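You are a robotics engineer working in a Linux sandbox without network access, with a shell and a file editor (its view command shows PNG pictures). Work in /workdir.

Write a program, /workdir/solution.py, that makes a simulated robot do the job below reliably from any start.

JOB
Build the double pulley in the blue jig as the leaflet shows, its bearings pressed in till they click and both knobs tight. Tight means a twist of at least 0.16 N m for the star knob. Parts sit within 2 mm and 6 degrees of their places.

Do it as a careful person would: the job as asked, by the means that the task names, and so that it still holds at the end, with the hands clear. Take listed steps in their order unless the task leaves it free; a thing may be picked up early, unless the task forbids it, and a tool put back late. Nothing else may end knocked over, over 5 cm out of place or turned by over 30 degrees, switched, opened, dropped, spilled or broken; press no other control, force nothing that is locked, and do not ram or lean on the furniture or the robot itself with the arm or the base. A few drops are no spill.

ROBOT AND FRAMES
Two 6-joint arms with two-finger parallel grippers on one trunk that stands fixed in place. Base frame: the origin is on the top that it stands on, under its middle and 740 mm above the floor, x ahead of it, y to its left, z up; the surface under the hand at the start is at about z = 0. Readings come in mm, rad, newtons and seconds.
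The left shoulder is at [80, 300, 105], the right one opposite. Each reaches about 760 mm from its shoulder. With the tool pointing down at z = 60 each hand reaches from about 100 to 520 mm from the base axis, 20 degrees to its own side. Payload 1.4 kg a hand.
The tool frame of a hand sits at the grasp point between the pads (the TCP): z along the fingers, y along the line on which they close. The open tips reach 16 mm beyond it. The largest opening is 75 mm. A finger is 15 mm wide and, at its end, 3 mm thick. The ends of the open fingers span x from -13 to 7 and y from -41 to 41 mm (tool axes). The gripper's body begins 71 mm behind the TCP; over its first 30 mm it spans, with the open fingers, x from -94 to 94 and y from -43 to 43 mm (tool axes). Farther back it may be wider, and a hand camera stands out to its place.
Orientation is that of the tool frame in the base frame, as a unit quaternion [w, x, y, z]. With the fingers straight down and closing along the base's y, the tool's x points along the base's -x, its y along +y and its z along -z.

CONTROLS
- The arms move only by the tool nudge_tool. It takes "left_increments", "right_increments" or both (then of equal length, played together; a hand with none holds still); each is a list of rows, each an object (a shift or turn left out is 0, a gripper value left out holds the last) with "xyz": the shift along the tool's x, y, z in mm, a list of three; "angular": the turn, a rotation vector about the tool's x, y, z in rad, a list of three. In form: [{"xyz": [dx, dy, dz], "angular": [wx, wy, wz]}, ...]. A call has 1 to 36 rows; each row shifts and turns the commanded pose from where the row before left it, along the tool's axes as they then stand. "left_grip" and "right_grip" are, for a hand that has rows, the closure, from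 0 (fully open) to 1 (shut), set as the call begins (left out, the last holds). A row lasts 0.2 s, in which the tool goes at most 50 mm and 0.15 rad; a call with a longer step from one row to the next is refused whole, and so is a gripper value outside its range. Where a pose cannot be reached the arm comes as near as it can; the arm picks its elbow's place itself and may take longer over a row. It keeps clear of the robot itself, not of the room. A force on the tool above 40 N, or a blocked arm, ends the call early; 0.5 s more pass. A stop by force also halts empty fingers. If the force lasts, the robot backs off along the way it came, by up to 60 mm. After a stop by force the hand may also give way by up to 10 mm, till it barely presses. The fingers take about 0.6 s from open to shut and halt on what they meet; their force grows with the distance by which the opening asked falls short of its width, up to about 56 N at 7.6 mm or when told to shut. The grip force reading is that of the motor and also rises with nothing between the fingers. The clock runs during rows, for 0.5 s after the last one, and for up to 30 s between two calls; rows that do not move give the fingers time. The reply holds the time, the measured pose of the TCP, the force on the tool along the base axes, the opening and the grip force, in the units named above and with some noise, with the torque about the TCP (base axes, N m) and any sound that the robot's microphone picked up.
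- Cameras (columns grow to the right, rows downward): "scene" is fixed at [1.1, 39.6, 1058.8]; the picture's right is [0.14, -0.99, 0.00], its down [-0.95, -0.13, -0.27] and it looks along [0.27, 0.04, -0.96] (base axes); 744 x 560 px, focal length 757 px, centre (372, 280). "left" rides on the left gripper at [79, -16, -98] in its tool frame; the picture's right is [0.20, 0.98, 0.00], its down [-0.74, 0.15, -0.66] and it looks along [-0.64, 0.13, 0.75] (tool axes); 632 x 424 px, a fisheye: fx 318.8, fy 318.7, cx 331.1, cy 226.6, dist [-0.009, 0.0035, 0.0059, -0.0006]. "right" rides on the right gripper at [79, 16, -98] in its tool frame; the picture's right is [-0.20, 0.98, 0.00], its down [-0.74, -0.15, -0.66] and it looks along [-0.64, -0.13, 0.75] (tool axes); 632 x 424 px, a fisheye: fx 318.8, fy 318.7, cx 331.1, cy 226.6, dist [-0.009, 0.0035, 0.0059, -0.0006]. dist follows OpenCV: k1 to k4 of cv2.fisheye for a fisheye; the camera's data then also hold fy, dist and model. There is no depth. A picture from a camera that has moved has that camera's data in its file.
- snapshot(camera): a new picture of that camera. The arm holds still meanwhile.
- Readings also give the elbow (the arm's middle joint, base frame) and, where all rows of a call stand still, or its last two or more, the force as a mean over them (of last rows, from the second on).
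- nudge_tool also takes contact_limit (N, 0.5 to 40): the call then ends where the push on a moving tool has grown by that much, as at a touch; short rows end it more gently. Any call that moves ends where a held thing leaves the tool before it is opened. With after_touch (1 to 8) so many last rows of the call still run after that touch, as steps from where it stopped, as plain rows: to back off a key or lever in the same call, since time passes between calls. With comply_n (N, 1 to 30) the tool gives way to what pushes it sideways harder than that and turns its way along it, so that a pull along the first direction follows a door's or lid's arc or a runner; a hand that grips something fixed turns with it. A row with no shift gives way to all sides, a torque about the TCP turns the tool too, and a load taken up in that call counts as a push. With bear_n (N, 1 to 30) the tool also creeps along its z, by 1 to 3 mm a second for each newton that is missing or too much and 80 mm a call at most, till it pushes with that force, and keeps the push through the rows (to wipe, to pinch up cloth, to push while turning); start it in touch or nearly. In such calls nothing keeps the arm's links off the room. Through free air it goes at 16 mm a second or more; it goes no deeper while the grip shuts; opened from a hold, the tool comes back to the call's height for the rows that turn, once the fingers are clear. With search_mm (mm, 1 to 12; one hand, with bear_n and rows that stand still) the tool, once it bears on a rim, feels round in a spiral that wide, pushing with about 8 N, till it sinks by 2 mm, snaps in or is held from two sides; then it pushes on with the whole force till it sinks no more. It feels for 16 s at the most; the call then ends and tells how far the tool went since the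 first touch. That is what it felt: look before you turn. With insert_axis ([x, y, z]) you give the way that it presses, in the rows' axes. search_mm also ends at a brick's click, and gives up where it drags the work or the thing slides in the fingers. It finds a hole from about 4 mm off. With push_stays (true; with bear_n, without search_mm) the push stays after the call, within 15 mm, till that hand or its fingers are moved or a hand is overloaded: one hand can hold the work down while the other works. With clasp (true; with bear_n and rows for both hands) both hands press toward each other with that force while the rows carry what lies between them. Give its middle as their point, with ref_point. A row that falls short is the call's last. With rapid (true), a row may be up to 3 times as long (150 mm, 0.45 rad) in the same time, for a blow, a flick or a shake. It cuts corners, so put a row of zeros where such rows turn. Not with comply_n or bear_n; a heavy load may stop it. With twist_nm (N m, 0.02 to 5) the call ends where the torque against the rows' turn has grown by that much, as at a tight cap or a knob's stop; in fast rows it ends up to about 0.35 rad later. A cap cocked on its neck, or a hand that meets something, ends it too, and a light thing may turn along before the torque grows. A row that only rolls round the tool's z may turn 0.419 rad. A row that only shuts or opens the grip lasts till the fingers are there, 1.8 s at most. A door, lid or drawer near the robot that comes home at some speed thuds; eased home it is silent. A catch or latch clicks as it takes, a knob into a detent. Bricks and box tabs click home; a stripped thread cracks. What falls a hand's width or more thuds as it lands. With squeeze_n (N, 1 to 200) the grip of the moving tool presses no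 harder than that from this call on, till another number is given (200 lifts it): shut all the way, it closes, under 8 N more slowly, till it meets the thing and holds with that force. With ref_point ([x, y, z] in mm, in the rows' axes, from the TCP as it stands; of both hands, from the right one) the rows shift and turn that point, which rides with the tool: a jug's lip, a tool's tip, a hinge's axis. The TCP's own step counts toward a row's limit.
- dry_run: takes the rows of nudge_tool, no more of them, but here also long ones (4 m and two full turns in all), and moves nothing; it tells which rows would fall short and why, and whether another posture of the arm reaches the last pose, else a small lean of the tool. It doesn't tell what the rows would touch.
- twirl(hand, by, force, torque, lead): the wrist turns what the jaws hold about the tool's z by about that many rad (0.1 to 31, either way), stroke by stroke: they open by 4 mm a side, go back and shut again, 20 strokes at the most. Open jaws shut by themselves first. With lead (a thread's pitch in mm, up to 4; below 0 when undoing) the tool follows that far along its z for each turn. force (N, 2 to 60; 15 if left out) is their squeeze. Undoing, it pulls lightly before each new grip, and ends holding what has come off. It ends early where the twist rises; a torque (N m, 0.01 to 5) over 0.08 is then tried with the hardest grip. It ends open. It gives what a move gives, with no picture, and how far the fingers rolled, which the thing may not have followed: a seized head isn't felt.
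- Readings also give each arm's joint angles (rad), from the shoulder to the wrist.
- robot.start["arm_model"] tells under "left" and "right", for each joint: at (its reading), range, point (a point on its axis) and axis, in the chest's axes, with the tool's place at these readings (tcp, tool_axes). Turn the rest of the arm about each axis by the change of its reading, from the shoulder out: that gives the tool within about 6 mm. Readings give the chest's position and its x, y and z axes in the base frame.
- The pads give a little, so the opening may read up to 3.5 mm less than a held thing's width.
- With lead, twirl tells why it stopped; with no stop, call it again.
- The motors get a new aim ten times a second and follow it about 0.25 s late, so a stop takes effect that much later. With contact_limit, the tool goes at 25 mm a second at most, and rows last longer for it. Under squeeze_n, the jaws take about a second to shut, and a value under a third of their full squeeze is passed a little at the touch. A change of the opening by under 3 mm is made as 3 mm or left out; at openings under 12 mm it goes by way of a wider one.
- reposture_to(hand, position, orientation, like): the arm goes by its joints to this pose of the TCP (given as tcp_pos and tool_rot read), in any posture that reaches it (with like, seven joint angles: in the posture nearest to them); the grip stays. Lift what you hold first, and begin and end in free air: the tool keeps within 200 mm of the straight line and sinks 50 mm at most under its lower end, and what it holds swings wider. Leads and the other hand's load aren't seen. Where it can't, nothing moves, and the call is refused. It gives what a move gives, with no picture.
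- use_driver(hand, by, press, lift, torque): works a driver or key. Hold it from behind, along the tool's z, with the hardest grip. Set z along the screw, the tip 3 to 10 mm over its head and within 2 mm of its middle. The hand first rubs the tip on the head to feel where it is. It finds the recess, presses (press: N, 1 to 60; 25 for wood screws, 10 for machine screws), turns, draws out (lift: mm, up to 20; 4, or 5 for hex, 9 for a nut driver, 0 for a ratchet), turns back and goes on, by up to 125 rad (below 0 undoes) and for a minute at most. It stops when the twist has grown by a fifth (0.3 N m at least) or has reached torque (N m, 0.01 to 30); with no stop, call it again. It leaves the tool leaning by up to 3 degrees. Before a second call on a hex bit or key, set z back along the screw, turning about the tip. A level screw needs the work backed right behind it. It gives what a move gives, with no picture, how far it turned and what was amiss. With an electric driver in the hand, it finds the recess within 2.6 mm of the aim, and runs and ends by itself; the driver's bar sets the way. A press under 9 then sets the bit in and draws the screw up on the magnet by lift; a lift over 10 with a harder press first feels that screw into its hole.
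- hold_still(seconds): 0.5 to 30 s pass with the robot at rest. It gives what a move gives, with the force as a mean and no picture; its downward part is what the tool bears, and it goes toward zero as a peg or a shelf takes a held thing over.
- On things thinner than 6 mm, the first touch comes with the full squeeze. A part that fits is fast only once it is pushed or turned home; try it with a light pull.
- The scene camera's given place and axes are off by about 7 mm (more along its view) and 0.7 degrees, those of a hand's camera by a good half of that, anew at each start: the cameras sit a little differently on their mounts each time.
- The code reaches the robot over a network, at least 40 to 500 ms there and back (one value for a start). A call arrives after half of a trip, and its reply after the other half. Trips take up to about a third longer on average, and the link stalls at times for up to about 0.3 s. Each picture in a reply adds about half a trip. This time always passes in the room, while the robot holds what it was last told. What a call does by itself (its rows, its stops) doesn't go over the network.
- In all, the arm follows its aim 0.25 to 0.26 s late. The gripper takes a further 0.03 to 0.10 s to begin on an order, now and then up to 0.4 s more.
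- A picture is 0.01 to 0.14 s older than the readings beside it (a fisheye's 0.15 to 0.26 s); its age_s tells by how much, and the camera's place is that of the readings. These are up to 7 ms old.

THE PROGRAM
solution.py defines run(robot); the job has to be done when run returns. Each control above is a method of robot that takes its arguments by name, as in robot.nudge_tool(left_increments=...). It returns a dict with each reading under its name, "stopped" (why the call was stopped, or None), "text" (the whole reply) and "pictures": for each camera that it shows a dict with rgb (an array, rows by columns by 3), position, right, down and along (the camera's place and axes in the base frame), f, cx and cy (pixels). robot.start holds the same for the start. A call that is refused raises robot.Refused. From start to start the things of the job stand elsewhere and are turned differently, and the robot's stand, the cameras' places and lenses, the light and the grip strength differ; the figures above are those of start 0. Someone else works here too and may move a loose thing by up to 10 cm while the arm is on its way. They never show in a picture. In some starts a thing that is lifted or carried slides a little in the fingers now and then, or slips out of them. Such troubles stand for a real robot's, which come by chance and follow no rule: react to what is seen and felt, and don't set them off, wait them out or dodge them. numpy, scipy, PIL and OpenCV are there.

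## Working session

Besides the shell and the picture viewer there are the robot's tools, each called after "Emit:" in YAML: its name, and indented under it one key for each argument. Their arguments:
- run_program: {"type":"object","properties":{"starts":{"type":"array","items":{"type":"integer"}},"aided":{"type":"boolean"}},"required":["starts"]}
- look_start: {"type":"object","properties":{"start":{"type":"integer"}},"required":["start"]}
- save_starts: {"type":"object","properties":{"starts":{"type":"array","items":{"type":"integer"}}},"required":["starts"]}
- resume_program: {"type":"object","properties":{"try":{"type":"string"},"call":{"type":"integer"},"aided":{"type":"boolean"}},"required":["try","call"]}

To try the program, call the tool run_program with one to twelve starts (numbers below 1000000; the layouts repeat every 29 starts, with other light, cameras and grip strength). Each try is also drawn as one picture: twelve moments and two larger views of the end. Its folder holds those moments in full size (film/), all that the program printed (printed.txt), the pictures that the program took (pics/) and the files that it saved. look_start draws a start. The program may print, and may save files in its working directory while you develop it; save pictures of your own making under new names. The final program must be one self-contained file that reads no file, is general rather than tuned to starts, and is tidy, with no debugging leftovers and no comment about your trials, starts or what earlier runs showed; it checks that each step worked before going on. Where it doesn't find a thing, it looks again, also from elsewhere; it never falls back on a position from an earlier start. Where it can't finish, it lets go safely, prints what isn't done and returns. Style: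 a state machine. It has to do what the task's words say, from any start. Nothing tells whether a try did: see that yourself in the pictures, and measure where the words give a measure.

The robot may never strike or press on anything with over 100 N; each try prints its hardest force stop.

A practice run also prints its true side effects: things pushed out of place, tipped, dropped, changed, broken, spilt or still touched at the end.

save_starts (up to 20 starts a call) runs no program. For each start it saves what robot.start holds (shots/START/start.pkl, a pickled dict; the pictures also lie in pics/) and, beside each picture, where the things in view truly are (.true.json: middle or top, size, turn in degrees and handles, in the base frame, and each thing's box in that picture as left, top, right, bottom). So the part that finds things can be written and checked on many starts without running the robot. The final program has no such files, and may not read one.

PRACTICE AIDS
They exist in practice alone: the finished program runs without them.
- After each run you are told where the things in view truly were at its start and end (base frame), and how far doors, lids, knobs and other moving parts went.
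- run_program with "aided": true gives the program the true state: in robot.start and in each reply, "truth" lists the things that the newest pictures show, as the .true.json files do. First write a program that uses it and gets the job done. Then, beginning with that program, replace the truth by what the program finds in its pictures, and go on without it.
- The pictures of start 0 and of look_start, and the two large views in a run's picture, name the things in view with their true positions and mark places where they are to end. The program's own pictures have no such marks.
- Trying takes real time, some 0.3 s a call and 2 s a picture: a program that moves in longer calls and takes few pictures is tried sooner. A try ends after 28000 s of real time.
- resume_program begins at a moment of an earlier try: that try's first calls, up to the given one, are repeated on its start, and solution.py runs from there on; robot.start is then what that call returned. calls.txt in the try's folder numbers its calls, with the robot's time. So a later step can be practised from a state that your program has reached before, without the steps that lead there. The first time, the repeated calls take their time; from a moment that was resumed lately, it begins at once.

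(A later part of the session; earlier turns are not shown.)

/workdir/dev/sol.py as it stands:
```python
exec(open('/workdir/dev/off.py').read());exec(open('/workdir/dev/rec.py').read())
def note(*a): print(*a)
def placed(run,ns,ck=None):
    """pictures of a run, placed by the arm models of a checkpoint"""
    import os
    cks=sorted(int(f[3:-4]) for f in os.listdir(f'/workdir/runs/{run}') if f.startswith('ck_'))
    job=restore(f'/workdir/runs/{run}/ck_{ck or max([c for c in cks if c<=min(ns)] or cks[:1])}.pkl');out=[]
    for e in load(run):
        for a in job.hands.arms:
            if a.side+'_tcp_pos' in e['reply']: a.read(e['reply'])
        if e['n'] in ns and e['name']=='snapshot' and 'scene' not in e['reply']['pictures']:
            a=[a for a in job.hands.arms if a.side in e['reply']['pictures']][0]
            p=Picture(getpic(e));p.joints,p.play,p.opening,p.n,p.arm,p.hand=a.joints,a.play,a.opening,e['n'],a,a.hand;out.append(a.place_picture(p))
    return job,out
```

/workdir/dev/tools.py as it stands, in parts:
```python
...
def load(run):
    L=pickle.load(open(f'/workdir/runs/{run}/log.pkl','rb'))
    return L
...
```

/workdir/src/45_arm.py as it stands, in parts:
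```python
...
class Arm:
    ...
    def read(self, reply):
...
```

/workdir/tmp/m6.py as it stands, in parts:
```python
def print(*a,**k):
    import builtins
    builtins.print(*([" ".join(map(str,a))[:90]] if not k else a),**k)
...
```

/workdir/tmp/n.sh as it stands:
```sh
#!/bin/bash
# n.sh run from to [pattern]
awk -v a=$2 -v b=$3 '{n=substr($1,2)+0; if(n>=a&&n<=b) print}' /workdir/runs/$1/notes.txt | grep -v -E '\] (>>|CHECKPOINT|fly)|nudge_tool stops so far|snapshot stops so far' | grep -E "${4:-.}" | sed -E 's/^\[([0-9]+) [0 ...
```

```bash
cd /workdir && W=190 tmp/n.sh 028_start124 712 780; cat src/77_knob.py
```

```text
714 jig [19 16 11 1] 101 [-0.7 -0.1 -0.3] [0.1 -0.3 -0.2]
714 SEATED? star knob on the left 0.6 [0.1 -0.2 0.5] <277,15 z53-74 y167 t0>
714 DO star knob on the right right 0.0 False [357.6 -344.8] 0.0 pitch 0.0
717 look_at star knob 0.8 [-0.1 -1.9 -0.1]
719 look_at star knob 0.6 [0.0 0.5 -1.8]
723 grasp off [0.4 0.2 -0.9] <375,-334 z0-21 y47 t0>
724 gripped 35.3
725 in hand 0.6 0.5 [-0.0 -0.0 0.5] [-0.1 -0.3 0.4] | 0.5 [0.4 -0.1 -0.2] [-0.1 -3.4 0.6] 35.3 <375,-334 z0-21 y47 t0>
729 in hand 0.5 0.4 [-0.4 0. 0.1] [-0.0 -1.5 -0.3] | 0.4 [-0.5 0.0 0.2 ] [-0.0 -2.5 -0.5 ] 35.3 <277,-65 z71-93 y-156 t2>
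729 jig [7 5 24 24] 95 [-0.7 0.4 -0.0] [0.1 0.5 0.0]
731 ALIGN knob -1.1 0.1 -0.1 0.0
734 knob down [0.8 -1.1 -1.6] [-1.7 -0.4 10.3] 4.2
736 knob started [216. 216.] 58.3 [-2.3 -2.4 1.3] <278,-65 z60-82 y-12 t1>
738 stroke 216.0 6.7 [0.0 -0.9 0.0] [-0.0 -0.0 0.0] [3.1 0.1 1.3] 35.3 False
740 stroke 216.0 5.8 [-0.0 -0.5 -0.1] [-0.0 0.0 0.0] [3.4 2.3 2.7] 35.3 False
742 stroke 216.0 4.9 [-0.3 -0.9 -0.6 ] [-0.0 0.0 0.0] [3.6 1.4 2.3] 35.3 False
744 stroke 216.0 4.0 [0.2 -0.9 -0.2] [-0.0 -0.0 0. ] [-3.1 -2.8 -2.6] 35.3 False
746 jig [7 3 24 24] 89 [-0.2 0.4 0.4] [0.3 0.7 0.3]
746 SEATED? star knob on the right 0.5 [-0.4 -0.1 3.9] <277,-66 z57-78 y-152 t0>
747 stroke 216.0 3.1 [-0.0 -0.3 0.8] [0.0 0.0 0.0] [2.9 2.1 -1.1] 35.3 False
749 stroke 216.0 2.2 [-0.5 -0.6 0.6] [0.0 0.0 0.0] [-1.4 -1.5 -1.5] 35.3 False
752 stroke 216.0 1.3 [0.5 -1.0 0.5] [-0.0 0.0 0.0] [2.5 1.7 1.2] 35.3 False
755 stroke 216.0 0.4 [-0.1 -1.5 0.5 ] [-0.0 -0.0 0.2] [3.3 1.7 0.2] 35.0 False
759 more 146.5 [-0.0 0.0 0.0] -0.0
760 more 149.1 [0.0 0.0 0.1] 0.1
761 more 151.7 [-0.0 0.0 0.1] 0.0
762 more 154.3 [-0.0 -0.0 0.1] 0.1
763 more 156.8 [0. -0.0 0.2] 0.1
764 more 159.4 [0. 0.0 0.2] 0.2
765 more 162.0 [0.0 0.0 0.2] 0.1
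766 more 164.6 [0.0 0. 0.3] 0.2
767 more 167.2 [0.0 0.0 0.2] 0.2
768 more 169.7 [-0.0 0.0 0.3] 0.2
769 more 172.3 [0.0 -0.0 0.4] 0.3
770 more 174.9 [0.0 0.0 0.5] 0.5
775 jig [24 24 23 1] 100 [-0.6 0.5 0.9 ] [0.2 -0.0 0.1]
775 SEATED? star knob on the right 0.7 [0.0 0.1 0.2] <279,-64 z53-74 y55 t0>
# ----------------------------------------------------------------------------
# Screwing a knob on.
# ----------------------------------------------------------------------------

class Winder:
    """A hand that turns a knob on its bolt. Turns count clockwise from where the wrist's roll ends."""

    THREAD_PITCH = 1.5
    TIGHT_TWIST = 0.4
    REGRIP_OPENING = 52.0

    def __init__(self, hands, arm, seat):
        """Brings the held knob over its bolt."""
        self.hands, self.arm, self.seat = hands, arm, seat
        joints = arm.model.joints(hands.room.jig @ seat.pose(BOLT_TOP) @ turned(YAWS) @ inverse(arm.load.pose))
        self.first = YAWS[np.where(joint_room(joints) > 0.06, joints[:, 5], -np.inf).argmax()]
        self.axle = hands.bring_over(arm, seat, self.first) @ seat.pose(0) @ turned(self.first)
        self.grip = inverse(arm.load.pose)
        turns = np.arange(0, STROKE + 0.01, YAWS[1])
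        able = np.cumprod(arm.room(self.hand_at(BOLT_TOP + 0 * turns, turns)) > 0.03).sum()
        self.stroke = np.floor((able - 0.5) * YAWS[1] / KNOB.period) * KNOB.period
        if self.stroke <= 0:
            raise Setback('the wrist cannot turn the ' + seat.name)
        self.level, self.turn, self.drag = BOLT_TOP, 0.0, []
        self.to_go = self.last_seen = BOLT_TOP - seat.level

    def hand_at(self, level, turn):
        return self.axle @ pose(np.asarray(level)[..., None] * UP, spin(2, -turn)) @ self.grip

    def swing(self, end, step, opening=None, **options):
        """Turns the hand about the axle; forward, it follows the thread."""
        arm, start = self.arm, self.turn
        turns = np.linspace(start, end, max(int(np.ceil(abs(end - start) / step)), 1) + 1)[1:]
        lead = self.THREAD_PITCH / (2 * np.pi) * (end > start)
        path = arm.model.joints(self.hand_at(self.level - lead * (turns - start), turns), (0, np.sign(start - end)))
        arm.send(path, opening, True, 0 if opening is None else 3, rapid=step > 0.12, **options)
        if arm.stopped:
            end = wrap(-yaw_of(inverse(self.axle) @ arm.hand @ inverse(self.grip)) - self.stroke / 2) + self.stroke / 2
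        self.turn, self.level, self.to_go = end, self.level - lead * (end - start), self.to_go - lead * (end - start)

    def set_on(self):
        """Sets the knob on the bolt's end."""
        arm = self.arm
        arm.move(self.hand_at(BOLT_TOP + 3.5, 0), 0.7, 1.5, tries=6)
        align_note(arm, self.seat, self.axle @ inverse(self.seat.pose(0)), BOLT_TOP + 3.5, arm.miss(self.hand_at(BOLT_TOP + 3.5, 0)))
        arm.sink(self.hand_at(BOLT_TOP - 9, 0))
        note('knob down', arm.miss(self.hand_at(BOLT_TOP, 0)), arm.force, arm.lag())
        self.level = BOLT_TOP + arm.miss(self.hand_at(BOLT_TOP, 0))[2]

    def catch_thread(self):
        """Turns the knob by a stroke under a light push."""
        arm = self.arm
        self.level -= 4
        self.swing(self.stroke, 0.16, twist_nm=0.3)
        self.level += arm.lag()
        arm.push(self.hand_at(self.level, self.turn))
        arm.load = None
        note('knob started', np.degrees([self.stroke, self.turn]), self.level, arm.force, truths(KNOB.name, near=apply(arm.hand, TIP_POINT)))

    def take_hold(self, seen):
        """Comes back to the knob, which has been seen at this pose from its seat, and grips it."""
        arm, hands = self.arm, self.hands
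        self.to_go = self.last_seen = np.clip(seen[2, 3], 0, BOLT_TOP - self.seat.level)
        self.level, self.turn = self.seat.level + self.to_go, (self.first - yaw_of(seen)) % KNOB.period
        hands.go_over(arm, hands.above(arm, self.hand_at(self.level + 20, self.turn), 10), self.REGRIP_OPENING)
        hands.come_down(arm, self.hand_at(self.level + 20, self.turn))
        self.axle = hands.see_jig(arm.look()) @ self.seat.pose(0) @ turned(self.first)
        arm.move(self.hand_at(self.level, self.turn), 1.0, 1.5)
        arm.set_jaws(0)

    def go_back(self):
        """Lets the knob go and turns back by whole lobes."""
        self.swing(self.turn - np.floor(self.turn / KNOB.period + 0.03) * KNOB.period, 0.38, self.REGRIP_OPENING)

    def check_progress(self):
        """Now and then, looks whether the knob has gone down by as much as it has been turned."""
        if self.to_go < -3:
            raise Setback('the %s does not get tight' % self.seat.name)
        if self.last_seen - self.to_go > 4:
            seen, self.last_seen = self.hands.see_on_axle(self.arm, self.seat), self.to_go
            if seen is not None and seen[2, 3] > self.to_go + 3:
                raise Setback('the %s does not go down its thread' % self.seat.name)

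    def wind(self):
        """Turns the knob by a stroke, slowly when near its seat; True if the twist rose."""
        arm, near = self.arm, self.to_go < 2.2
        self.swing(self.stroke, 0.11 if near else 0.24, 0.0, twist_nm=0.15 if near else 0.25)
        note('stroke', np.degrees(self.turn), self.to_go, arm.miss(self.hand_at(self.level, self.turn)), arm.torque, arm.force, arm.opening, bool(arm.stopped))
        if abs(arm.opening - KNOB.width) > 4:
            raise Setback('the %s is not between the fingers' % self.seat.name)
        if not arm.stopped and not near:
            self.drag.append(arm.torque[2])
        return bool(arm.stopped) or self.twist() > 0.15

    def twist(self):
        """The twist on the knob, beyond the drag of the joints."""
        return self.arm.torque[2] - np.median(self.drag or [0.1])

    def tighten(self):
        """Turns on in small steps; True once the knob is tight."""
        if self.turn > self.stroke - 0.4:
            self.arm.push(self.arm.hand)
            self.swing(self.turn - KNOB.period, 0.38, self.REGRIP_OPENING)
            self.arm.set_jaws(0)
        for step in range(16):
            self.swing(self.turn + 0.045, 0.11)
            note('  more', np.degrees(self.turn), self.arm.torque, self.twist())
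            if self.twist() > self.TIGHT_TWIST:
                self.arm.push(self.arm.hand)
                return True
            if self.turn > self.stroke or (step >= 4 and self.twist() < 0.1):
                break
        return False
```

```bash
cd /workdir && cat dev/rec.py | head -80; python3 - <<'E'
exec(open('/workdir/dev/sol.py').read())
L=load('028_start124')
last=None
for e in L:
    if e['n']<640: continue
    tr=e['reply'].get('truth')
    if tr:
        w=[(np.round(t.get('middle')).tolist()) for t in tr if t['name']=='washer']
        if w!=last: print(e['n'],e['name'],w); last=w
E
```

```text
# development only: records every call
import pickle as _pk, time as _tm, traceback as _tb, os as _os
class Recorder:
    def __init__(s,robot,n=0):
        s._r=robot;s.Refused=robot.Refused;s.start=robot.start;s.log=[];s.notes=open('notes.txt','w');s.n=n;s.truth=None;s.t0=_tm.time();s.t=0
        s._add('start',{},robot.start)
    def __reduce__(s): return (int,())
    def _add(s,name,kw,r):
        r2={k:v for k,v in r.items() if k!='pictures'};r2['pictures']={}
        for c,p in r['pictures'].items():
            r2['pictures'][c]={k:v for k,v in p.items() if k!='rgb'};r2['pictures'][c]['png']=cv2.imencode('.jpg',p['rgb'],[cv2.IMWRITE_JPEG_QUALITY,97,cv2.IMWRITE_JPEG_SAMPLING_FACTOR,cv2.IMWRITE_JPEG_SAMPLING_FACTOR_444])[1]
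        s.t=r.get('t',s.t)
        if r.get('truth'): s.truth=r['truth']
        s.log.append(dict(n=s.n,name=name,kw=kw,reply=r2,tags={}))
    def tag(s,**kw): s.log[-1]['tags'].update(kw)
    def note(s,*a):
        with np.printoptions(precision=2,suppress=True,linewidth=200): print(f'[{s.n} {s.t:.0f}s {_tm.time()-s.t0:.0f}]',*[round(float(x),2) if isinstance(x,(float,np.floating)) else x for x in a],file=s.notes,flush=True)
    def __getattr__(s,name):
        f=getattr(s._r,name)
        def call(**kw):
            s.n+=1
            try: r=f(**kw)
            except s.Refused as e: s.note('REFUSED',name,e);raise
            s._add(name,kw,r)
            extra=[l for l in r['text'].split('\n') if not l.startswith(('t:','left_','right_','chest','taken')) and 'joints allow' not in l and 'stops so far' not in l]
            if extra: s.note('  robot:',name,' | '.join(extra).split('; the commanded')[0].replace('the force on the tool changed by as much as was asked','contact'))
            return r
        return call
    def save(s): _pk.dump(s.log,open('log.pkl','wb'))
REC=None
def note(*a):
    if REC: REC.note(*a)
def tag(**kw):
    if REC: REC.tag(**kw)
def watchdog(seconds):
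    import threading,os,signal
    def late(*a): raise KeyboardInterrupt('watchdog')
    try: signal.signal(signal.SIGALRM,late);signal.alarm(int(seconds))
    except Exception: pass
    t=threading.Timer(seconds+60,lambda:os._exit(3));t.daemon=True;t.start()
class _P(_pk.Pickler):
    def persistent_id(s,o):
        if isinstance(o,Kind): return 'kind:'+o.name if o in KINDS else 'posture:%s,%d'%(o.name,POSTURES[o.part].index(o))
        if isinstance(o,type) and globals().get(o.__name__) is o: return 'class:'+o.__name__
        if o is REC: return 'robot:'
class _U(_pk.Unpickler):
    def persistent_load(s,i):
        k,n=i.split(':')
        if k=='posture': return POSTURES[{x.name:x for x in KINDS}[n[:-2]]][int(n[-1])]
        return {x.name:x for x in KINDS}[n] if k=='kind' else globals()[n] if k=='class' else REC
def checkpoint(job,label):
    import gzip
    if REC and job.looks<6:
        with gzip.open(f'ck_{REC.n}.pkl','wb',1) as f: _P(f).dump(job)
        note('CHECKPOINT',label)
def restore(path):
    import gzip
    return _U(gzip.open(path,'rb')).load()
def truths(*names,near=None):
    T=[t for t in ((REC.truth or []) if REC else []) if t['name'] in names]
    if near is not None: T=sorted(T,key=lambda t:norm(np.subtract(t['centre'],near)))[:1]
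    return ' '.join('<%d,%d z%d-%d y%d t%d>'%(*t['centre'][:2],*t['foot_top_z'],t['yaw'],t['tilt']) for t in T)
def align_note(arm,seat,jig,level,known):
    if not (REC and REC.truth): return
    at=(jig@seat.pose(level))[:3,3]
    P=sorted([t for t in REC.truth if t['name']==seat.kind.name],key=lambda t:norm(np.subtract(t['centre'],at)*[1,1,3]))
    B=sorted([t for t in REC.truth if t['name']==BOLT.name],key=lambda t:norm(np.subtract(t['centre'],at)[:2]))[:len(seat.axles)]
    if P and len(B)==len(seat.axles) and seat.kind is not BOLT:
        d=np.subtract(P[0]['centre'],np.mean([b['centre'] for b in B],0))-known;h=arm.hand[:3,:2]*[[1],[1],[0]]
        note('ALIGN',seat.kind.name.split()[-1],*(d@(h/norm(h.T))),np.mean(P[0]['foot_top_z'])-seat.kind.height/2-level-known[2],float(np.arccos(-arm.hand[2,2])))AttributeError: 'NoneType' object has no attribute 'rint'

The above exception was the direct cause of the following exception:

Traceback (most recent call last):
  File "<stdin>", line 8, in <module>
TypeError: loop of ufunc does not support argument 0 of type NoneType which has no callable rint method
```

```bash
cd /workdir && python3 - <<'E'
exec(open('/workdir/dev/sol.py').read())
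L=load('028_start124')
last=None
for e in L:
    if e['n']<640: continue
    tr=e['reply'].get('truth')
    if tr:
        w=sorted([(np.round(t.get('centre')).astype(int).tolist(),int(t['yaw']/5)*5) for t in tr if t['name']=='washer' and t['centre'][1]<-30])
        if w!=last: print(e['n'],e['name'],w, np.round(e['reply'].get('left_wrist_force',[0])),np.round(e['reply'].get('right_wrist_force',[0]))); last=w
E
```

```text
640 nudge_tool [([276, -65, 73], -90)] [2. 0. 1.] [ 0. -0.  1.]
642 nudge_tool [([277, -65, 68], -90)] [ 3.  1. -0.] [-1. -0.  1.]
643 nudge_tool [([277, -66, 66], -90)] [2. 1. 1.] [-0.  1.  1.]
644 nudge_tool [([278, -66, 62], -90)] [2. 1. 0.] [0. 1. 1.]
645 nudge_tool [([278, -65, 59], -90)] [ 2.  0. -0.] [0. 0. 1.]
646 nudge_tool [([278, -65, 56], -90)] [2. 1. 2.] [-0.  0.  1.]
647 nudge_tool [([278, -65, 54], -90)] [ 1.  1. -0.] [0. 0. 0.]
651 nudge_tool [([278, -64, 51], -90)] [2. 0. 0.] [1. 0. 3.]
672 nudge_tool [([255, -64, 52], -140)] [ 1. -1.  0.] [ 1. -1.  1.]
673 nudge_tool [([250, -64, 50], -140)] [ 2. -1.  4.] [2. 0. 1.]
674 nudge_tool [([251, -64, 50], -140)] [ 3.  0. 11.] [ 2. -0.  2.]
675 nudge_tool [([251, -64, 51], -140)] [-2.  1.  5.] [ 2. -0.  0.]
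678 nudge_tool [([250, -64, 50], -140)] [ 2. -2.  1.] [ 1. -0.  1.]
679 nudge_tool [([251, -64, 51], -140)] [ 0. -1.  1.] [ 1. -1.  1.]
680 nudge_tool [([250, -64, 50], -140)] [ 2. -3.  1.] [ 2. -1.  0.]
681 nudge_tool [([251, -64, 51], -140)] [ 2. -2. -0.] [2. 0. 1.]
684 nudge_tool [([250, -64, 50], -140)] [ 3. -4.  1.] [ 1. -1.  1.]
685 nudge_tool [([251, -64, 51], -140)] [ 1. -2. -0.] [1. 0. 0.]
687 nudge_tool [([250, -64, 50], -140)] [ 1. -1.  0.] [ 1. -0.  2.]
688 nudge_tool [([251, -64, 51], -140)] [ 0. -0. -1.] [2. 0. 1.]
689 nudge_tool [([250, -64, 50], -140)] [ 4. -4.  1.] [2. 0. 1.]
690 nudge_tool [([251, -64, 51], -140)] [ 1. -0. -1.] [ 2. -0.  1.]
691 nudge_tool [([251, -64, 50], -140)] [ 3. -3.  0.] [ 2. -0.  1.]
692 nudge_tool [([250, -64, 50], -140)] [ 2. -1.  0.] [ 2. -1.  0.]
693 nudge_tool [([251, -64, 51], -140)] [ 4. -3.  0.] [2. 0. 1.]
694 nudge_tool [([250, -64, 50], -140)] [ 2. -3. -0.] [ 1. -0.  1.]
696 nudge_tool [([251, -64, 51], -140)] [ 1. -1. -1.] [ 1. -1.  2.]
733 nudge_tool [([251, -65, 50], -140)] [ 2. -0.  0.] [0. 2. 8.]
734 nudge_tool [([252, -65, 50], -140)] [1. 0. 0.] [-2. -0. 10.]
735 nudge_tool [([251, -65, 51], -140)] [ 1. -0.  0.] [ 2. -1. 11.]
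738 nudge_tool [([251, -65, 50], -140)] [1. 0. 0.] [3. 0. 1.]
739 nudge_tool [([251, -65, 51], -140)] [ 1. -0. -0.] [1. 4. 2.]
742 nudge_tool [([251, -65, 50], -140)] [ 0.  0. -1.] [4. 1. 2.]
743 nudge_tool [([251, -65, 51], -140)] [ 1. -0. -1.] [2. 3. 0.]
744 nudge_tool [([251, -64, 51], -140)] [ 1. -1.  0.] [-3. -3. -3.]
745 nudge_tool [([251, -65, 51], -140)] [ 1. -0. -0.] [2. 3. 0.]
747 nudge_tool [([251, -64, 51], -140)] [ 1. -0. -1.] [ 3.  2. -1.]
748 nudge_tool [([251, -65, 51], -140)] [ 1. -1.  0.] [2. 4. 1.]
749 nudge_tool [([251, -64, 50], -140)] [ 1. -0. -1.] [-1. -2. -2.]
750 nudge_tool [([251, -65, 51], -140)] [ 0.  0. -1.] [2. 2. 0.]
751 nudge_tool [([251, -64, 51], -140)] [ 1. -1. -1.] [-1. -2.  0.]
753 nudge_tool [([251, -65, 51], -140)] [-0.  1.  0.] [1. 3. 1.]
754 nudge_tool [([251, -65, 50], -140)] [ 0.  0. -0.] [ 2.  1. -0.]
755 nudge_tool [([251, -64, 50], -140)] [ 1.  0. -1.] [3. 2. 0.]
756 nudge_tool [([251, -64, 51], -140)] [ 1. -0. -0.] [ 2.  1. -1.]
757 nudge_tool [([251, -65, 51], -140)] [ 1.  0. -1.] [0. 0. 0.]
758 nudge_tool [([250, -64, 51], -140)] [ 0. -0. -0.] [1. 0. 1.]
773 nudge_tool [([251, -64, 51], -140)] [ 1.  0. -0.] [-1. -1. -1.]
```

```bash
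cd /workdir && W=190 tmp/n.sh 028_start124 660 680; sed -n '666,676p' runs/028_start124/calls.txt | cut -c1-200; python3 - <<'E'
exec(open('/workdir/dev/sol.py').read())
L=load('028_start124')
for e in L:
    if 666<=e['n']<=675:
        r=e['reply'];print(e['n'],e['name'],r['t'],np.round(r['left_tcp_pos']),np.round(r['right_tcp_pos']),r['text'].count('heard'), len(e['kw'].get('left_increments',[])),len(e['kw'].get('right_increments',[])),[ (np.round(t['centre']),round(t['tilt'])) for t in r['truth'] if t['name']=='washer'])
        if 'heard' in r['text']: print([l for l in r['text'].split('\n') if 'heard' in l])
E
```

```text
662 grasp off [0.2 0.1 0.5] <373,61 z0-21 y-79 t0>
663 gripped 35.3
664 in hand 0.5 0.4 [-0.6 0. 0.0] [0.0 -0.3 -0.2] | 0.5 [0.1 0.2 -1.4 ] [0.0 -4.1 -0.8] 35.3 <372,62 z0-21 y-79 t0>
668 in hand 0.6 0.5 [-0.0 0.1 -0.0] [-0.0 -0.7 0.1] | 0.5 [0.4 0.1 -1.1] [-0.0 -4.3 0.1] 35.3 <279,15 z72-93 y-42 t0>
668 jig [4 16 0 14] 64 [-0.9 -0.7 0.1] [-0.0 -0.4 -0.2]
671 ALIGN knob 1.7 -0.3 0.4 0.0
674 knob down [-0.9 -0.5 -1.6] [3.1 0.2 10.9] 4.1
676 knob started [216. 216.] 58.4 [0.9 -2.4 -0.6] <278,16 z60-81 y102 t0>
678 stroke 216.0 6.7 [0.6 0.5 0.3] [0. -0.0 0.0] [2.2 -2.5 0.6] 35.3 False
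680 stroke 216.0 5.8 [1.1 0.8 0.3] [0.0 -0.0 0.0] [2.1 -2.6 0.7] 35.3 False
666 858.2 s nudge_tool
667 859.4 s nudge_tool
668 859.5 s snapshot
669 860.5 s nudge_tool
670 861.3 s nudge_tool
671 862.1 s nudge_tool
672 863.1 s nudge_tool
673 864.1 s nudge_tool
674 865.3 s nudge_tool
675 870.7 s nudge_tool
676 871.7 s nudge_tool
666 nudge_tool 858.2 [274.  15. 113.] [ 283. -355.  160.] 0 9 0 [(array([278., -64.,  51.]), 0), (array([278.,  16.,  51.]), 0)]
667 nudge_tool 859.4 [273.  14.  94.] [ 283. -355.  160.] 0 3 0 [(array([278., -64.,  51.]), 0), (array([278.,  16.,  51.]), 0)]Traceback (most recent call last):
  File "<stdin>", line 5, in <module>
KeyError: 't'
```

```bash
cd /workdir && python3 - <<'E'
exec(open('/workdir/dev/sol.py').read())
L=load('028_start124')
for e in L:
    if 668<=e['n']<=675:
        r=e['reply']
        if 't' not in r: continue
        print(e['n'],e['name'],r['t'],np.round(r['left_tcp_pos']),np.round(r['left_tool_rot'],2),np.round(r['right_tcp_pos']),r['text'].count('heard'), len(e['kw'].get('left_increments',[])),len(e['kw'].get('right_increments',[])),[ (np.round(t['centre']),round(t['tilt'])) for t in r['truth'] if t['name']=='washer'])
        if 'heard' in r['text']: print([l for l in r['text'].split('\n') if 'heard' in l])
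E
```

```text
669 nudge_tool 860.5 [273.  15.  87.] [-0.04 -0.54  0.84 -0.01] [ 283. -355.  160.] 0 1 0 [(array([278., -64.,  51.]), 0), (array([278.,  16.,  51.]), 0)]
670 nudge_tool 861.3 [273.  13.  87.] [-0.04 -0.54  0.84 -0.01] [ 283. -355.  160.] 0 1 0 [(array([278., -64.,  51.]), 0), (array([278.,  16.,  51.]), 0)]
671 nudge_tool 862.1 [274.  14.  88.] [-0.04 -0.54  0.84 -0.01] [ 283. -355.  160.] 0 1 0 [(array([278., -64.,  51.]), 0), (array([278.,  16.,  51.]), 0)]
672 nudge_tool 863.1 [274.  14.  86.] [-0.04 -0.54  0.84 -0.01] [ 283. -355.  160.] 0 2 0 [(array([255., -64.,  52.]), 15), (array([277.,  15.,  51.]), 0)]
673 nudge_tool 864.1 [272.  13.  84.] [-0.04 -0.54  0.84 -0.01] [ 283. -355.  160.] 0 2 0 [(array([250., -64.,  50.]), 1), (array([277.,  15.,  51.]), 1)]
674 nudge_tool 865.3 [272.  14.  83.] [-0.05 -0.54  0.84 -0.02] [ 283. -355.  160.] 0 2 0 [(array([251., -64.,  50.]), 1), (array([277.,  15.,  51.]), 1)]
675 nudge_tool 870.7 [277.  19.  76.] [ 0.    0.97  0.25 -0.01] [ 283. -355.  160.] 0 24 0 [(array([251., -64.,  51.]), 0), (array([277.,  15.,  51.]), 0)]
```

```bash
cd /workdir && python3 - <<'E'
exec(open('/workdir/dev/sol.py').read())
L={e['n']:e for e in load('028_start124')}
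for n in (670,671,672,673):
    print(n,[(t['name'].split()[-1],np.round(t['centre'],1).tolist(),round(t['yaw']),round(t['tilt'],1)) for t in L[n]['reply']['truth'] if abs(t['centre'][0]-270)<40 and abs(t['centre'][1]+25)<60])
print(L[672]['reply']['text'][:1500])
E
```

```text
670 [('plate', [277.0, -24.0, 48.0], -90, 0), ('plate', [278.0, -25.0, 18.0], -91, 0), ('bolt', [278.0, -65.0, 36.0], -92, 0), ('bush', [278.0, -65.0, 24.0], -80, 0), ('wheel', [278.0, -64.0, 30.0], -32, 0), ('spacer', [278.0, 16.0, 42.0], -22, 0), ('washer', [278.0, -64.0, 51.0], -90, 0), ('bolt', [278.0, 15.0, 36.0], -31, 0), ('wheel', [278.0, 15.0, 30.0], -26, 0), ('spacer', [277.0, -64.0, 42.0], -16, 0), ('washer', [278.0, 16.0, 51.0], -90, 0), ('bearing', [278.0, 15.0, 33.0], -78, 0), ('knob', [278.0, 13.0, 74.0], -42, 1), ('bearing', [278.0, -64.0, 34.0], 68, 0)]
671 [('plate', [277.0, -24.0, 48.0], -90, 0), ('plate', [278.0, -25.0, 18.0], -91, 0), ('bolt', [278.0, -65.0, 36.0], -92, 0), ('bush', [278.0, -65.0, 24.0], -80, 0), ('wheel', [278.0, -64.0, 30.0], -32, 0), ('spacer', [278.0, 16.0, 42.0], -22, 0), ('washer', [278.0, -64.0, 51.0], -90, 0), ('bolt', [278.0, 15.0, 36.0], -31, 0), ('wheel', [278.0, 15.0, 30.0], -25, 0), ('spacer', [277.0, -64.0, 42.0], -16, 0), ('washer', [278.0, 16.0, 51.0], -90, 0), ('bearing', [278.0, 15.0, 33.0], -78, 0), ('knob', [278.0, 13.0, 75.0], -42, 1), ('bearing', [278.0, -64.0, 34.0], 68, 0)]
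672 [('plate', [278.0, -25.0, 48.0], -91, 0), ('plate', [277.0, -25.0, 18.0], -90, 0), ('bolt', [278.0, -65.0, 36.0], -92, 0), ('bush', [278.0, -65.0, 24.0], -79, 0), ('wheel', [278.0, -65.0, 30.0], -31, 0), ('spacer', [278.0, 15.0, 42.0], -18, 0), ('washer', [255.0, -64.0, 52.0], -143, 15), ('bolt', [278.0, 15.0, 36.0], -31, 0), ('wheel', [278.0, 15.0, 30.0], -22, 0), ('spacer', [277.0, -65.0, 42.0], -15, 0), ('washer', [277.0, 15.0, 51.0], -62, 0), ('bearing', [278.0, 15.0, 33.0], -74, 0), ('knob', [278.0, 14.0, 73.0], -43, 2), ('bearing', [278.0, -65.0, 33.0], 68, 0)]
673 [('plate', [278.0, -25.0, 48.0], -91, 1), ('plate', [278.0, -25.0, 18.0], -90, 1), ('bolt', [277.0, -65.0, 36.0], -92, 1), ('bush', [278.0, -65.0, 24.0], -80, 1), ('wheel', [278.0, -65.0, 30.0], -31, 1), ('spacer', [278.0, 15.0, 43.0], -18, 1), ('washer', [250.0, -64.0, 50.0], -142, 1), ('bolt', [278.0, 15.0, 36.0], -31, 2), ('wheel', [278.0, 15.0, 31.0], -22, 1), ('spacer', [277.0, -65.0, 42.0], -16, 1), ('washer', [277.0, 15.0, 51.0], -63, 1), ('bearing', [278.0, 15.0, 34.0], -75, 1), ('knob', [278.0, 13.0, 72.0], -43, 2), ('bearing', [278.0, -65.0, 34.0], 68, 1)]
t: 863.1
left_tcp_pos: [273.8, 14.5, 85.7]
left_tool_rot: [-0.044, -0.536, 0.843, -0.012]
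left_wrist_force: [0.8, -1.4, 0.4]
left_ft_torque: [0.01, 0.04, 0.02]
left_gripper_width: 35.3
left_gripper_force: 51.3
left_joint angles: [0.77, 0.262, 0.0, 1.703, 1.175, 1.48, 1.902]
left_elbow: [123.0, 239.1, 360.0]
right_tcp_pos: [283.0, -354.6, 160.3]
right_tool_rot: [0.015, 0.136, 0.991, 0.013]
right_wrist_force: [1.4, -0.6, 1.1]
right_ft_torque: [-0.05, 0.0, -0.05]
right_gripper_width: 38.4
right_gripper_force: 0.0
right_joint angles: [-0.264, -0.012, 0.0, 1.693, 1.435, 1.541, 0.01]
right_elbow: [76.0, -304.0, 369.1]
left joints allow a turn about the tool's z of: [4.189, 0.0]
chest position: [-0.1, 0.1, 105.0]
chest axes: [[1.0, 0.0, 0.0], [0.0, 1.0, 0.0], [0.0, 0.0, 1.0]]
```

```bash
cd /workdir && for d in runs/0{1,2}*; do if [ -f $d/notes.txt ]; then case $d in *025_*|*026_*|*024_*) ;; *) grep -H "DROP\|SLID" $d/notes.txt | sed -E 's/runs\///; s/\/notes.txt:\[([0-9]+) [0-9]+s [0-9]+\]/ \1/; s/ +/ /g' | cut -c1-170;; esac; fi; done; ls runs | wc -l
```

```text
019_start44 375 SLID
019_start44 519 DROP star knob [155.77 217.18 89.71] <242,299 z0-21 y54 t0> <409,-196 z0-21 y-15 t0>
019_start44 521 DROP star knob [155.77 217.18 89.71] <242,299 z0-21 y54 t0> <409,-196 z0-21 y-15 t0>
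019_start44 601 DROP star knob [ 397.81 -203.76 90.81] <329,165 z53-74 y-19 t0> <377,-175 z0-21 y156 t180>
019_start44 603 DROP star knob [ 397.81 -203.76 90.81] <329,165 z53-74 y-19 t0> <377,-175 z0-21 y156 t180>
019_start50 140 SLID
019_start50 168 SLID
019_start50 407 SLID
019_start51 188 SLID
019_start51 194 DROP flanged bush [432.2 96.88 14.92] <435,98 z0-9 y-60 t0> <328,164 z19-28 y-126 t0>
019_start51 196 DROP flanged bush [432.2 96.88 14.92] <435,98 z0-9 y-60 t0> <328,164 z19-28 y-126 t0>
019_start51 221 SLID
019_start51 260 SLID
019_start69 180 SLID
019_start73 448 SLID
019_start73 471 SLID
019_start79 138 SLID
019_start79 174 SLID
019_start79 210 SLID
019_start79 237 SLID
019_start79 285 SLID
019_start79 320 SLID
019_start84 137 SLID
021_start70 446 DROP side plate [363.06 135. 87.65] <327,75 z16-19 y-90 t0> <401,186 z0-3 y-87 t0>
027_start102 548 DROP star knob [151.57 216.98 85.98] <100,180 z0-29 y-124 t170> <409,-196 z0-21 y-15 t0>
027_start156 401 SLID
027_start95 80 SLID
028_start124 61 DROP axle bolt [139.04 60.2 51.64] <189,198 z0-51 y76 t0> <153,66 z0-51 y-34 t0>
028_start124 80 DROP axle bolt [264.49 29.39 109.98] <360,99 z-8-22 y110 t95> <153,66 z0-51 y-34 t0>
028_start124 146 DROP axle bolt [105.36 112.53 107.41] <171,171 z0-26 y-102 t80> <153,66 z0-51 y-34 t0>
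028_start124 242 DROP side plate [292.51 27.58 101.23] <313,90 z0-19 y-87 t7> <326,302 z16-19 y-88 t0>
028_start132 451 DROP side plate [416.92 462.38 81.9 ] <328,124 z16-19 y-90 t0> <419,460 z16-19 y-85 t0>
028_start132 472 DROP side plate [414.57 462.7 80.76] <328,124 z16-19 y-90 t0> <418,459 z16-19 y-85 t0>
028_start174 103 DROP side plate [320.6 39.17 91.9 ] <230,337 z16-19 y-96 t0> <393,48 z-2-21 y-51 t11>
85
```

```bash
cd /workdir && cat src/50_room.py
```

```text
# ----------------------------------------------------------------------------
# The room: what lies where, and how near a hand would come to it.
# ----------------------------------------------------------------------------

LEAFLET_HALF, LEAFLET_SLOPE, LEAFLET_LENGTH = 210.0, np.radians(60), 297.0


def hand_points(opening):
    """Points on the lower side of the fingers, the gripper, its camera and the wrist."""
    profile = ((-94, -101), (-94, -71), (-70, -71), (-45, -71), (-15, -71), (20, -71), (60, -78), (94, -84), (94, -110))
    body = [(x, y, z) for x, z in profile for y in (-43, -21, 0, 21, 43)] + [(0, -70, -90), (0, 70, -90)]
    wrist = np.vstack([ring(*size) for size in ((46, -120, 13), (50, -140, 13), (55, -160, 9), (100, -240, 12))]) - [44, 0, 0]
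    return np.vstack([finger_points(opening), body, wrist])


class Thing:
    """A part that lies loose, or seems to."""

    def __init__(self, kind, where):
        self.kind, self.pose = kind, where
        self.belief = self.quality = 0.0
        self.relays = 0

    @property
    def middle(self):
        return apply(self.pose, self.kind.core()).mean(0)[:2]


class Room:
    """A map of the table in the base frame, built up from the hands' pictures."""

    CELL, LOW, HIGH = 4.0, np.array([-160.0, -800.0]), np.array([880.0, 800.0])
    SCATTER = 170.0
    MARGINS = ((-8, 8.0), (-4, 4.0), (2, 6.0), (7, 1.0), (14, 0.3), (24, 0.1), (8, 1.5))

    def __init__(self, overview):
        self.cells = Plan.grid(self.LOW, self.HIGH, self.CELL)
        self.overview = Plan(overview, self.LOW, self.HIGH, self.CELL).layer('table wood', 0, 0) > 0.6
        self.forget_ground()
        self.jig = self.leaflet = None
        self.things = []
        self.built = []
        self.wanted = dict.fromkeys(KINDS, 2)
        self.fallen = {}
        self.shoulders = {side: shoulder(side)[:2] for side in SIDES}

    def forget_ground(self):
        self.flat, self.bare, self.wood, self.white, self.seen, self.searched = np.zeros((6,) + self.cells.shape[:2], np.float32)

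    def add_ground(self, picture):
        plan, eye = Plan(picture, self.LOW, self.HIGH, self.CELL), picture.pose[:3, 3]
        near = norm(self.cells - eye[:2]) < 2.2 * eye[2]
        seen = near * plan.level(0)[1]
        self.seen += seen
        self.bare += seen * plan.layer('table', 0, 0)
        self.wood += seen * plan.layer('wood', 0, 0)
        self.white += seen * plan.layer('white', 3, 0)
        self.flat = np.maximum(self.flat, near * plan.layer(GROUND, 0, 0))
        return plan

    def find_leaflet(self, plan):
        """Places the leaflet where white begins behind bare table, beyond the jig."""
        bare, white = ((layer + 0.1) / (self.seen + 0.3) for layer in (self.bare, self.white))
        local = apply(inverse(self.jig), np.dstack([self.cells, 0 * self.seen]))
        behind, best = (np.abs(local[..., 0] - 200) < 100) & (np.abs(local[..., 1]) < 120), (0.0, None)
        for yaw in yaw_of(self.jig) + np.radians(np.arange(-15, 16, 1.5)):
            def strip(layer, near, far, inner, outer):
                def shape(x, y):
                    ahead, aside = x * np.cos(yaw) + y * np.sin(yaw), np.abs(y * np.cos(yaw) - x * np.sin(yaw))
                    return (ahead > near) & (ahead < far) & (aside >= inner) & (aside < outer)
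                return plan.mean(layer, outer + 20, shape)
            score = (strip(white, 2, 16, 0, LEAFLET_HALF) * strip(bare, -16, -2, 0, LEAFLET_HALF) * behind
                     * (1 - 0.3 * strip(white, 2, 16, LEAFLET_HALF + 5, LEAFLET_HALF + 40)))
            if score.max() > best[0]:
                best = score.max(), flat_pose(*self.cells[np.unravel_index(score.argmax(), score.shape)], yaw)
        self.leaflet = best[1]

    def on_leaflet(self, place, margin=0.0):
        local = apply(inverse(self.leaflet), place)
        return (local[..., 0] > -margin) & (np.abs(local[..., 1]) < LEAFLET_HALF + margin)

    def in_jig(self, place, margin=0.0):
        return (np.abs(apply(inverse(self.jig), place)[..., :2]) < JIG_HALF + margin).all(-1)

    def sightings(self, picture, middle, reach):
        """The wanted parts that a picture shows; round where one has fallen, it may lie in any posture."""
        found = [entry for entry in find_parts(picture, self.wanted, middle, reach) if not self.in_jig(entry[2].pose[:3, 3])]
        for part, (place, scatter) in self.fallen.items():
            found = [entry for entry in found if entry[0] is not part or np.abs(entry[2].pose[:2, 3] - place[:2]).max() > scatter]
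            found += [(kind, score, fit) for kind, score, fit in find_parts(picture, POSTURES[part], place, scatter)
                      if not self.is_look_alike(kind, fit.pose, picture.pose[:3, 3])]
        return found

    def is_look_alike(self, kind, where, eye):
        """Whether what seems to be a fallen part is something that has been there before."""
        core = apply(where, kind.core())
        loose = [thing for part in self.wanted for thing in self.surest(part) if part is not kind.part or (thing.kind is BOLT and kind.tilt)]
        if any(in_line(eye, core, apply(thing.pose, thing.kind.core()), 12) for thing in self.built + loose
               if thing.kind.part is not PLATE or kind.part is PLATE):
            return True
        return kind.tilt != 0 and (self.flat[norm(self.cells - core.mean(0)[:2]) < 8] - 0.6).sum() <= 0

    def add_parts(self, picture, middle=None, reach=280):
        """Notes the loose parts that a picture shows."""
        eye = picture.pose[:3, 3]
        middle = picture.on_level(picture.centre * [1, 0.5], 0) if middle is None else middle
        for kind, score, fit in self.sightings(picture, middle, reach):
            place, distance = fit.pose[:3, 3], norm(fit.local[:3, 3])
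            if distance > 400 or self.on_leaflet(place):
                continue
            new = Thing(kind, fit.pose)
            thing = next((thing for thing in self.things if thing.kind.part is kind.part and norm(thing.middle - new.middle) < 15), new)
            if thing is new:
                self.things.append(thing)
            quality = fit.merit * min(1.0, score / 0.6) * min(1.0, 260 / distance) ** 2
            thing.belief += quality if kind in KINDS else 2 * quality
            if kind not in KINDS: note('fallen', kind.name, kind.tilt, place, fit.pose[2, 2], fit.share, fit.merit, quality, truths(kind.name, near=place))
            if quality > thing.quality:
                thing.kind, thing.quality = kind, quality
                thing.pose = flat_pose(*place[:2], yaw_of(fit.pose), kind.rests_at) if kind in KINDS else fit.pose
        inside = cv2.erode(picture.open_view(), np.ones((31, 31)), borderValue=0)
        pixels = picture.project(np.dstack([self.cells, 10 + 0 * self.seen]))
        self.searched += picture.sample(inside, pixels) * (norm(self.cells - eye[:2]) < min(250, 1.15 * eye[2]))

    def lift(self, thing):
        """A loose part has been taken up."""
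        self.things.remove(thing)
        self.flat[norm(self.cells - thing.pose[:2, 3]) < thing.kind.radius + 6] = 1

    def lay(self, thing, spot):
        """A part has been laid on the bare table."""
        if thing.kind.rests_at:
            self.fallen.setdefault(thing.kind, (spot[:3, 3], self.SCATTER))
            thing.kind = POSTURES[thing.kind][0]
        thing.pose, thing.quality, thing.belief, thing.relays = spot, 0.3, 3.0, thing.relays + 1
        self.things.append(thing)

    def build(self, kind, where):
        """A part has been put in its seat."""
        self.built.append(Thing(kind, where))
        self.wanted[kind] -= 1
        if not self.wanted[kind]:
            del self.wanted[kind]
            self.fallen.pop(kind, None)
            self.things = [thing for thing in self.things if thing.kind.part is not kind]

    def hints(self, overview, kinds):
        """The places at which the fixed camera seems to show parts of these kinds that are not known yet."""
        plan = Plan(overview, self.LOW, self.HIGH, 2.0)
        postures = [posture for kind in kinds for posture in (POSTURES[kind] if kind in self.fallen else (kind,))]
        return [guess[:2, 3] for kind in postures for _, guess in kind.guesses(plan, 6)
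                if all(norm(thing.pose[:2, 3] - guess[:2, 3]) > 25 for thing in self.things if thing.belief > 0.45)]

    def drop_ghosts(self, picture):
        """Forgets the loose parts in whose places a picture shows bare table."""
        table, view = Colours(picture.rgb(0.8))['table'].astype(np.float32), picture.open_view()
        for thing in [thing for thing in self.things if not thing.kind.tilt]:
            pixels = picture.project(apply(thing.pose, thing.kind.part.underside() * 0.7 + min(thing.kind.height, 6) * UP))
            if (norm(thing.pose[:3, 3] - picture.pose[:3, 3]) < 330 and picture.sample(view, pixels).min() > 0.9
                    and picture.sample(table, pixels).mean() > 0.6):
                note('ghost', thing.kind.name, thing.pose[:2, 3])
                self.things.remove(thing)

    def unsearch(self, place):
        """Counts the table as less searched, the more so the nearer to a place."""
        self.searched = np.minimum(self.searched, 3 * ramp(norm(self.cells - place[:2]), 50, 300) - 2)

    def loose(self, kind):
        """The parts of a kind that are believed in, the surest first."""
        sure = [thing for thing in self.things if thing.kind.part is kind and thing.belief > 0.45 and not any(
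            other.belief > thing.belief and norm(other.middle - thing.middle) < 18 for other in self.things)]
        return sorted(sure, key=lambda thing: -thing.belief)

    def surest(self, kind):
        return self.loose(kind)[:self.wanted[kind]]

    def bare_cells(self):
        return (self.bare > 0.6 * self.seen) & (self.seen > 0.5)

    def table_top(self):
        """The cells between those where the table or a wooden bench has been seen; walls may stand beyond them."""
        tops = self.overview | ((self.bare + self.wood > 0.6 * self.seen) & (self.seen > 0.5))
        bare = cv2.morphologyEx(tops.astype(np.uint8), cv2.MORPH_OPEN, np.ones((9, 9)))
        bare[norm(self.cells - [200, 0]) < 200] = 1
        rim = cv2.convexHull(cv2.findNonZero(bare))
        return cv2.fillConvexPoly(0 * bare, cv2.convexHull(np.vstack([rim, rim * [1, 0]]).astype(np.int32)), 1) > 0

    def widened(self, layer, margin):
        size = 2 * round(abs(margin) / self.CELL) + 1
        return (cv2.dilate if margin > 0 else cv2.erode)(layer, cv2.getStructuringElement(cv2.MORPH_ELLIPSE, (size, size)))

    def heights(self, without=None, open_axles=()):
        """Maps of how high things stand, widened by each of the margins; the last is of unknown clutter."""
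        points = np.dstack([self.cells, 0 * self.seen])
        known, heights = np.zeros((2,) + self.seen.shape, np.float32)

        def stand(where, height):
            heights[where] = np.maximum(heights[where], height[where] if np.ndim(height) else height)

        axles = apply(self.jig, AXLES[list(open_axles)]) if open_axles else np.zeros((0, 3))
        built = [thing for thing in self.built if np.all(norm(axles[:, :2] - thing.pose[:2, 3]) > 45)]
        for thing in built + [thing for kind in self.wanted for thing in self.loose(kind)]:
            local = apply(inverse(thing.pose), points)
            gap = norm(local[..., :2]) - thing.kind.radius
            if thing.kind.part is PLATE:
                gap = (np.abs(local[..., :2]) - [68, 28]).max(-1)
            known[gap < 14] = 1
            if thing is not without:
                stand(gap < 0, thing.pose[2, 3] + thing.kind.height)
        strange = (self.flat < 0.5) & (self.seen > 0.5) & (known == 0)
        if self.jig is not None:
            strange &= ~self.in_jig(points, 10)
            stand(self.in_jig(points), JIG_TOP - 2)
            for collar in () if open_axles else apply(self.jig, AXLES):
                stand(norm(points - collar) < 16, COLLAR_TOP)
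        if self.leaflet is not None:
            ahead = apply(inverse(self.leaflet), points)[..., 0]
            strange &= ~self.on_leaflet(points, 16)
            stand(self.on_leaflet(points, 6), np.minimum((ahead + 6) * np.tan(LEAFLET_SLOPE), LEAFLET_LENGTH))
        stand(self.widened(np.uint8(self.table_top()), -12) == 0, 900)
        post = np.mean(list(self.shoulders.values()), 0) - [60, 0]
        strange &= norm(self.cells - post) > 60
        stand(norm(self.cells - post) < 42, 70)
        stand(norm(self.cells - post) < 22, 900)
        for place in self.shoulders.values():
            strange &= (np.abs(self.cells - place) > [52, 118]).any(-1)
            stand(norm(self.cells - place) < 40, 130)
        clutter = np.float32(82) * cv2.morphologyEx(strange.astype(np.uint8), cv2.MORPH_OPEN, np.ones((7, 7)))
        layers = [heights] * (len(self.MARGINS) - 1) + [clutter]
        return np.array([self.widened(layer, margin) for layer, (margin, _) in zip(layers, self.MARGINS)])

    def crowding(self, heights, hands, points):
        """For poses of a hand with points on it: 0 if they are well clear, over 6 if they would touch."""
        points = apply(hands, points)
        index = np.clip(np.round((points[..., :2] - self.LOW) / self.CELL), 0, np.array(self.seen.shape) - 1).astype(int)
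        under = heights[:, index[..., 0], index[..., 1]]
        return sum(cost * ((layer > 0) & (points[..., 2] < layer + margin / 2)).any(-1)
                   for layer, (margin, cost) in zip(under, self.MARGINS))
```

```bash
cd /workdir && W=200 tmp/n.sh 028_start132 436 500; echo; W=200 tmp/n.sh 028_start174 88 150
```

```text
436 down 0.0 1.0 [0.5 0. 0.9]
440 jig [24 24 24 11] 83 [-0.5 -0.7 0.3] [0.0 0.4 0.0]
440 SEATED? spacer on the right 0.5 [-0.7 -0.1 -0.6] <327,85 z39-47 y-60 t0>
440 DO side plate left 0.0 False [414.2 460.0] 0.0 pitch 0.0
442 look_at side plate 0.9 [1.0 2.9 -0.9]
444 look_at side plate 1.0 [0.3 -0.3 -1.0]
448 grasp off [0.2 -0.4 -0.3] <420,460 z16-19 y-85 t0>
449 gripped 55.4
450 in hand 0.9 0.9 [0.0 -0.3 -0.0] [-0.2 0.4 0.0] | 0.9 [0.0 -0.3 -0.0] [-0.2 0.4 0.0] 55.4 <420,460 z16-19 y-85 t0>
451 robot: nudge_tool stopped in row 4 (left hand): the held thing left the tool
451 SETBACK the side plate slipped out of the left hand 
451 DROP side plate [416.9 462.3 81.9 ] <328,124 z16-19 y-90 t0> <419,460 z16-19 y-85 t0>
456 fallen side plate 0.0 [412.4 461.4 14.1] 1.0 1.0 0.9 0.8 <419,460 z16-19 y-85 t0>
456 DO side plate left 0.0 False [412.4 461.4] 0.0 pitch 0.0
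458 look_at side plate 1.0 [1.4 0.8 1.2]
458 fallen side plate 0.0 [413.8 462.2 15.3] 1.0 1.0 0.9 0.8 <419,460 z16-19 y-85 t0>
460 look_at side plate 1.0 [0.1 0.5 -0.5]
469 grasp off [-0.2 -0.1 -0.1] <419,460 z16-19 y-85 t0>
470 gripped 55.4
471 in hand 1.0 0.9 [0.1 -0.4 -0.0] [-0.2 -0.4 0.1] | 0.9 [0.1 -0.4 -0.0] [-0.2 -0.4 0.1] 55.4 <419,460 z16-19 y-85 t0>
472 robot: nudge_tool stopped in row 4 (left hand): the held thing left the tool
472 SETBACK the side plate slipped out of the left hand 
472 DROP side plate [414.5 462.7 80.7] <328,124 z16-19 y-90 t0> <418,459 z16-19 y-85 t0>
477 fallen side plate 0.0 [411.7 460.0 14.7] 1.0 1.0 0.9 0.8 <418,459 z16-19 y-85 t0>
477 DO side plate left 0.0 False [411.7 460.0] 0.0 pitch 0.0
479 look_at side plate 1.0 [1.0 1.0 0.5]
479 fallen side plate 0.0 [412.8 461.1 15.2] 1.0 1.0 0.9 0.8 <418,459 z16-19 y-85 t0>
481 look_at side plate 1.0 [0.2 1.0 -0.5]
489 grasp off [0.7 0.1 -0.4] <418,459 z16-19 y-85 t0>
490 gripped 55.4
491 in hand 1.0 0.9 [-0.4 -0.3 -0.0] [-0.4 -0.3 0.0] | 0.9 [-0.4 -0.3 -0.0] [-0.4 -0.3 0.0] 55.4 <417,459 z16-19 y-85 t0>
495 in hand 0.9 0.8 [-0.0 -0.0 -0.1] [0.0 -0.0 -0.0] | 0.8 [-0.0 -0.0 -0.1] [0.0 -0.0 -0.0] 55.4 <326,124 z68-74 y-90 t1>
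495 jig [0 13 0 5] 18 [0.8 -0. -0.3] [-0.0 0. -0.0]
496 ALIGN plate -0.7 -0.9 0.0 0.0
500 peck (0, 0) [-0.5 -0.1 0.4] -7.4 1.0 <327,124 z52-58 y-90 t1>

91 jig [15 17 20 16] 68 [-0.8 -0.7 -0.3] [-0.0 0.1 -0.1]
91 SEATED? axle bolt on the right 0.5 [0.6 0.3 -0.4] <328,-15 z10-61 y-87 t0>
91 DO side plate left 0.2 False [324.9 324.6] 0.0 pitch 0.1
93 look_at side plate 1.0 [0.0 -0.6 -0.5]
95 look_at side plate 1.0 [0.1 -0.2 -1.0]
99 grasp off [-0.9 0.1 0.4] <320,328 z16-19 y-96 t0>
100 gripped 55.2
101 in hand 1.0 0.8 [-0.3 -0.0 -0. ] [-0.1 0.2 0.0] | 0.8 [-0.3 -0.0 0.0] [-0.1 0.2 0.0] 55.2 <320,328 z16-19 y-96 t0>
103 robot: nudge_tool stopped in row 10 (left hand): the held thing left the tool
103 SETBACK the side plate slipped out of the left hand 
103 DROP side plate [320.6 39.1 91.9 ] <230,337 z16-19 y-96 t0> <393,48 z-2-21 y-51 t11>
106 jig [0 22 12 6] 40 [0.4 -1.4 -0.8 ] [-0.1 0.1 0.1]
106 SEATED? side plate 0.0 [0. 0.0 -0.5] <393,48 z-2-21 y-51 t11>
108 jig [0 20 24 12] 56 [-0.9 -1.3 -0.8] [-0.1 0.1 -0.0]
108 SEATED? side plate 0.0 [-0. -0.0 0.1] <393,48 z-2-21 y-51 t11>
110 jig [24 24 24 13] 85 [0.3 -0.4 -0.2] [0.0 0.3 0.0]
110 SEATED? side plate 0.0 [0.0 -0.0 6.0] <393,48 z-2-21 y-51 t11>
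110 DO side plate left 0.1 False [236.2 339.4] 0.0 pitch 0.1
112 look_at side plate 1.0 [-0.5 0.4 0.4]
114 look_at side plate 1.0 [0.1 -0.5 -0.3]
119 grasp off [-0.2 0.5 0.0] <230,337 z16-19 y-96 t0>
120 gripped 55.2
121 in hand 0.9 0.8 [0.0 -0.0 -0.0] [-0.2 0.2 0.0] | 0.8 [0.0 -0.0 -0.0] [-0.2 0.2 0.0] 55.2 <230,337 z16-19 y-96 t0>
125 in hand 0.7 0.7 [-0.0 -0.0 -0.1] [-0.0 -0.1 0. ] | 0.7 [-0.0 -0.0 -0.1] [-0.0 -0.1 0. ] 55.2 <327,26 z69-72 y-90 t0>
125 jig [0 13 0 0] 13 [0.0 0. -0.0] [-0.0 0. -0.0]
126 ALIGN plate -0.4 -0.3 0.8 0.1
130 peck (0, 0) [0.3 0.4 0.7 ] -8.8 -0.3 <328,25 z53-56 y-90 t0>
138 down 0.5 1.5 [1.3 -2.6 5.7]
142 jig [0 20 22 12] 54 [-0.7 -1.4 -0.0] [-0.0 0.1 -0.0]
142 SEATED? side plate 0.5 [0.4 0.8 0.1] <328,26 z15-24 y-90 t3>
142 DO flanged bush on the left left 0.0 False [421.6 59.3] 0.0 pitch 0.0
144 look_at flanged bush 0.8 [-1.1 -1.5 -0.3]
144 fallen side plate 0.0 [379.0 39.7 5.7] 0.9 0.8 0.7 0.6 <393,48 z-2-21 y-51 t11>
144 DO flanged bush on the left left 0.0 False [434.1 167.4] 0.0 pitch 0.0
146 look_at flanged bush 0.9 [1.3 -1.0 -0.3]
148 look_at flanged bush 0.0 [0. 0. 0.]
148 SETBACK the flanged bush does not show under the hand 
```

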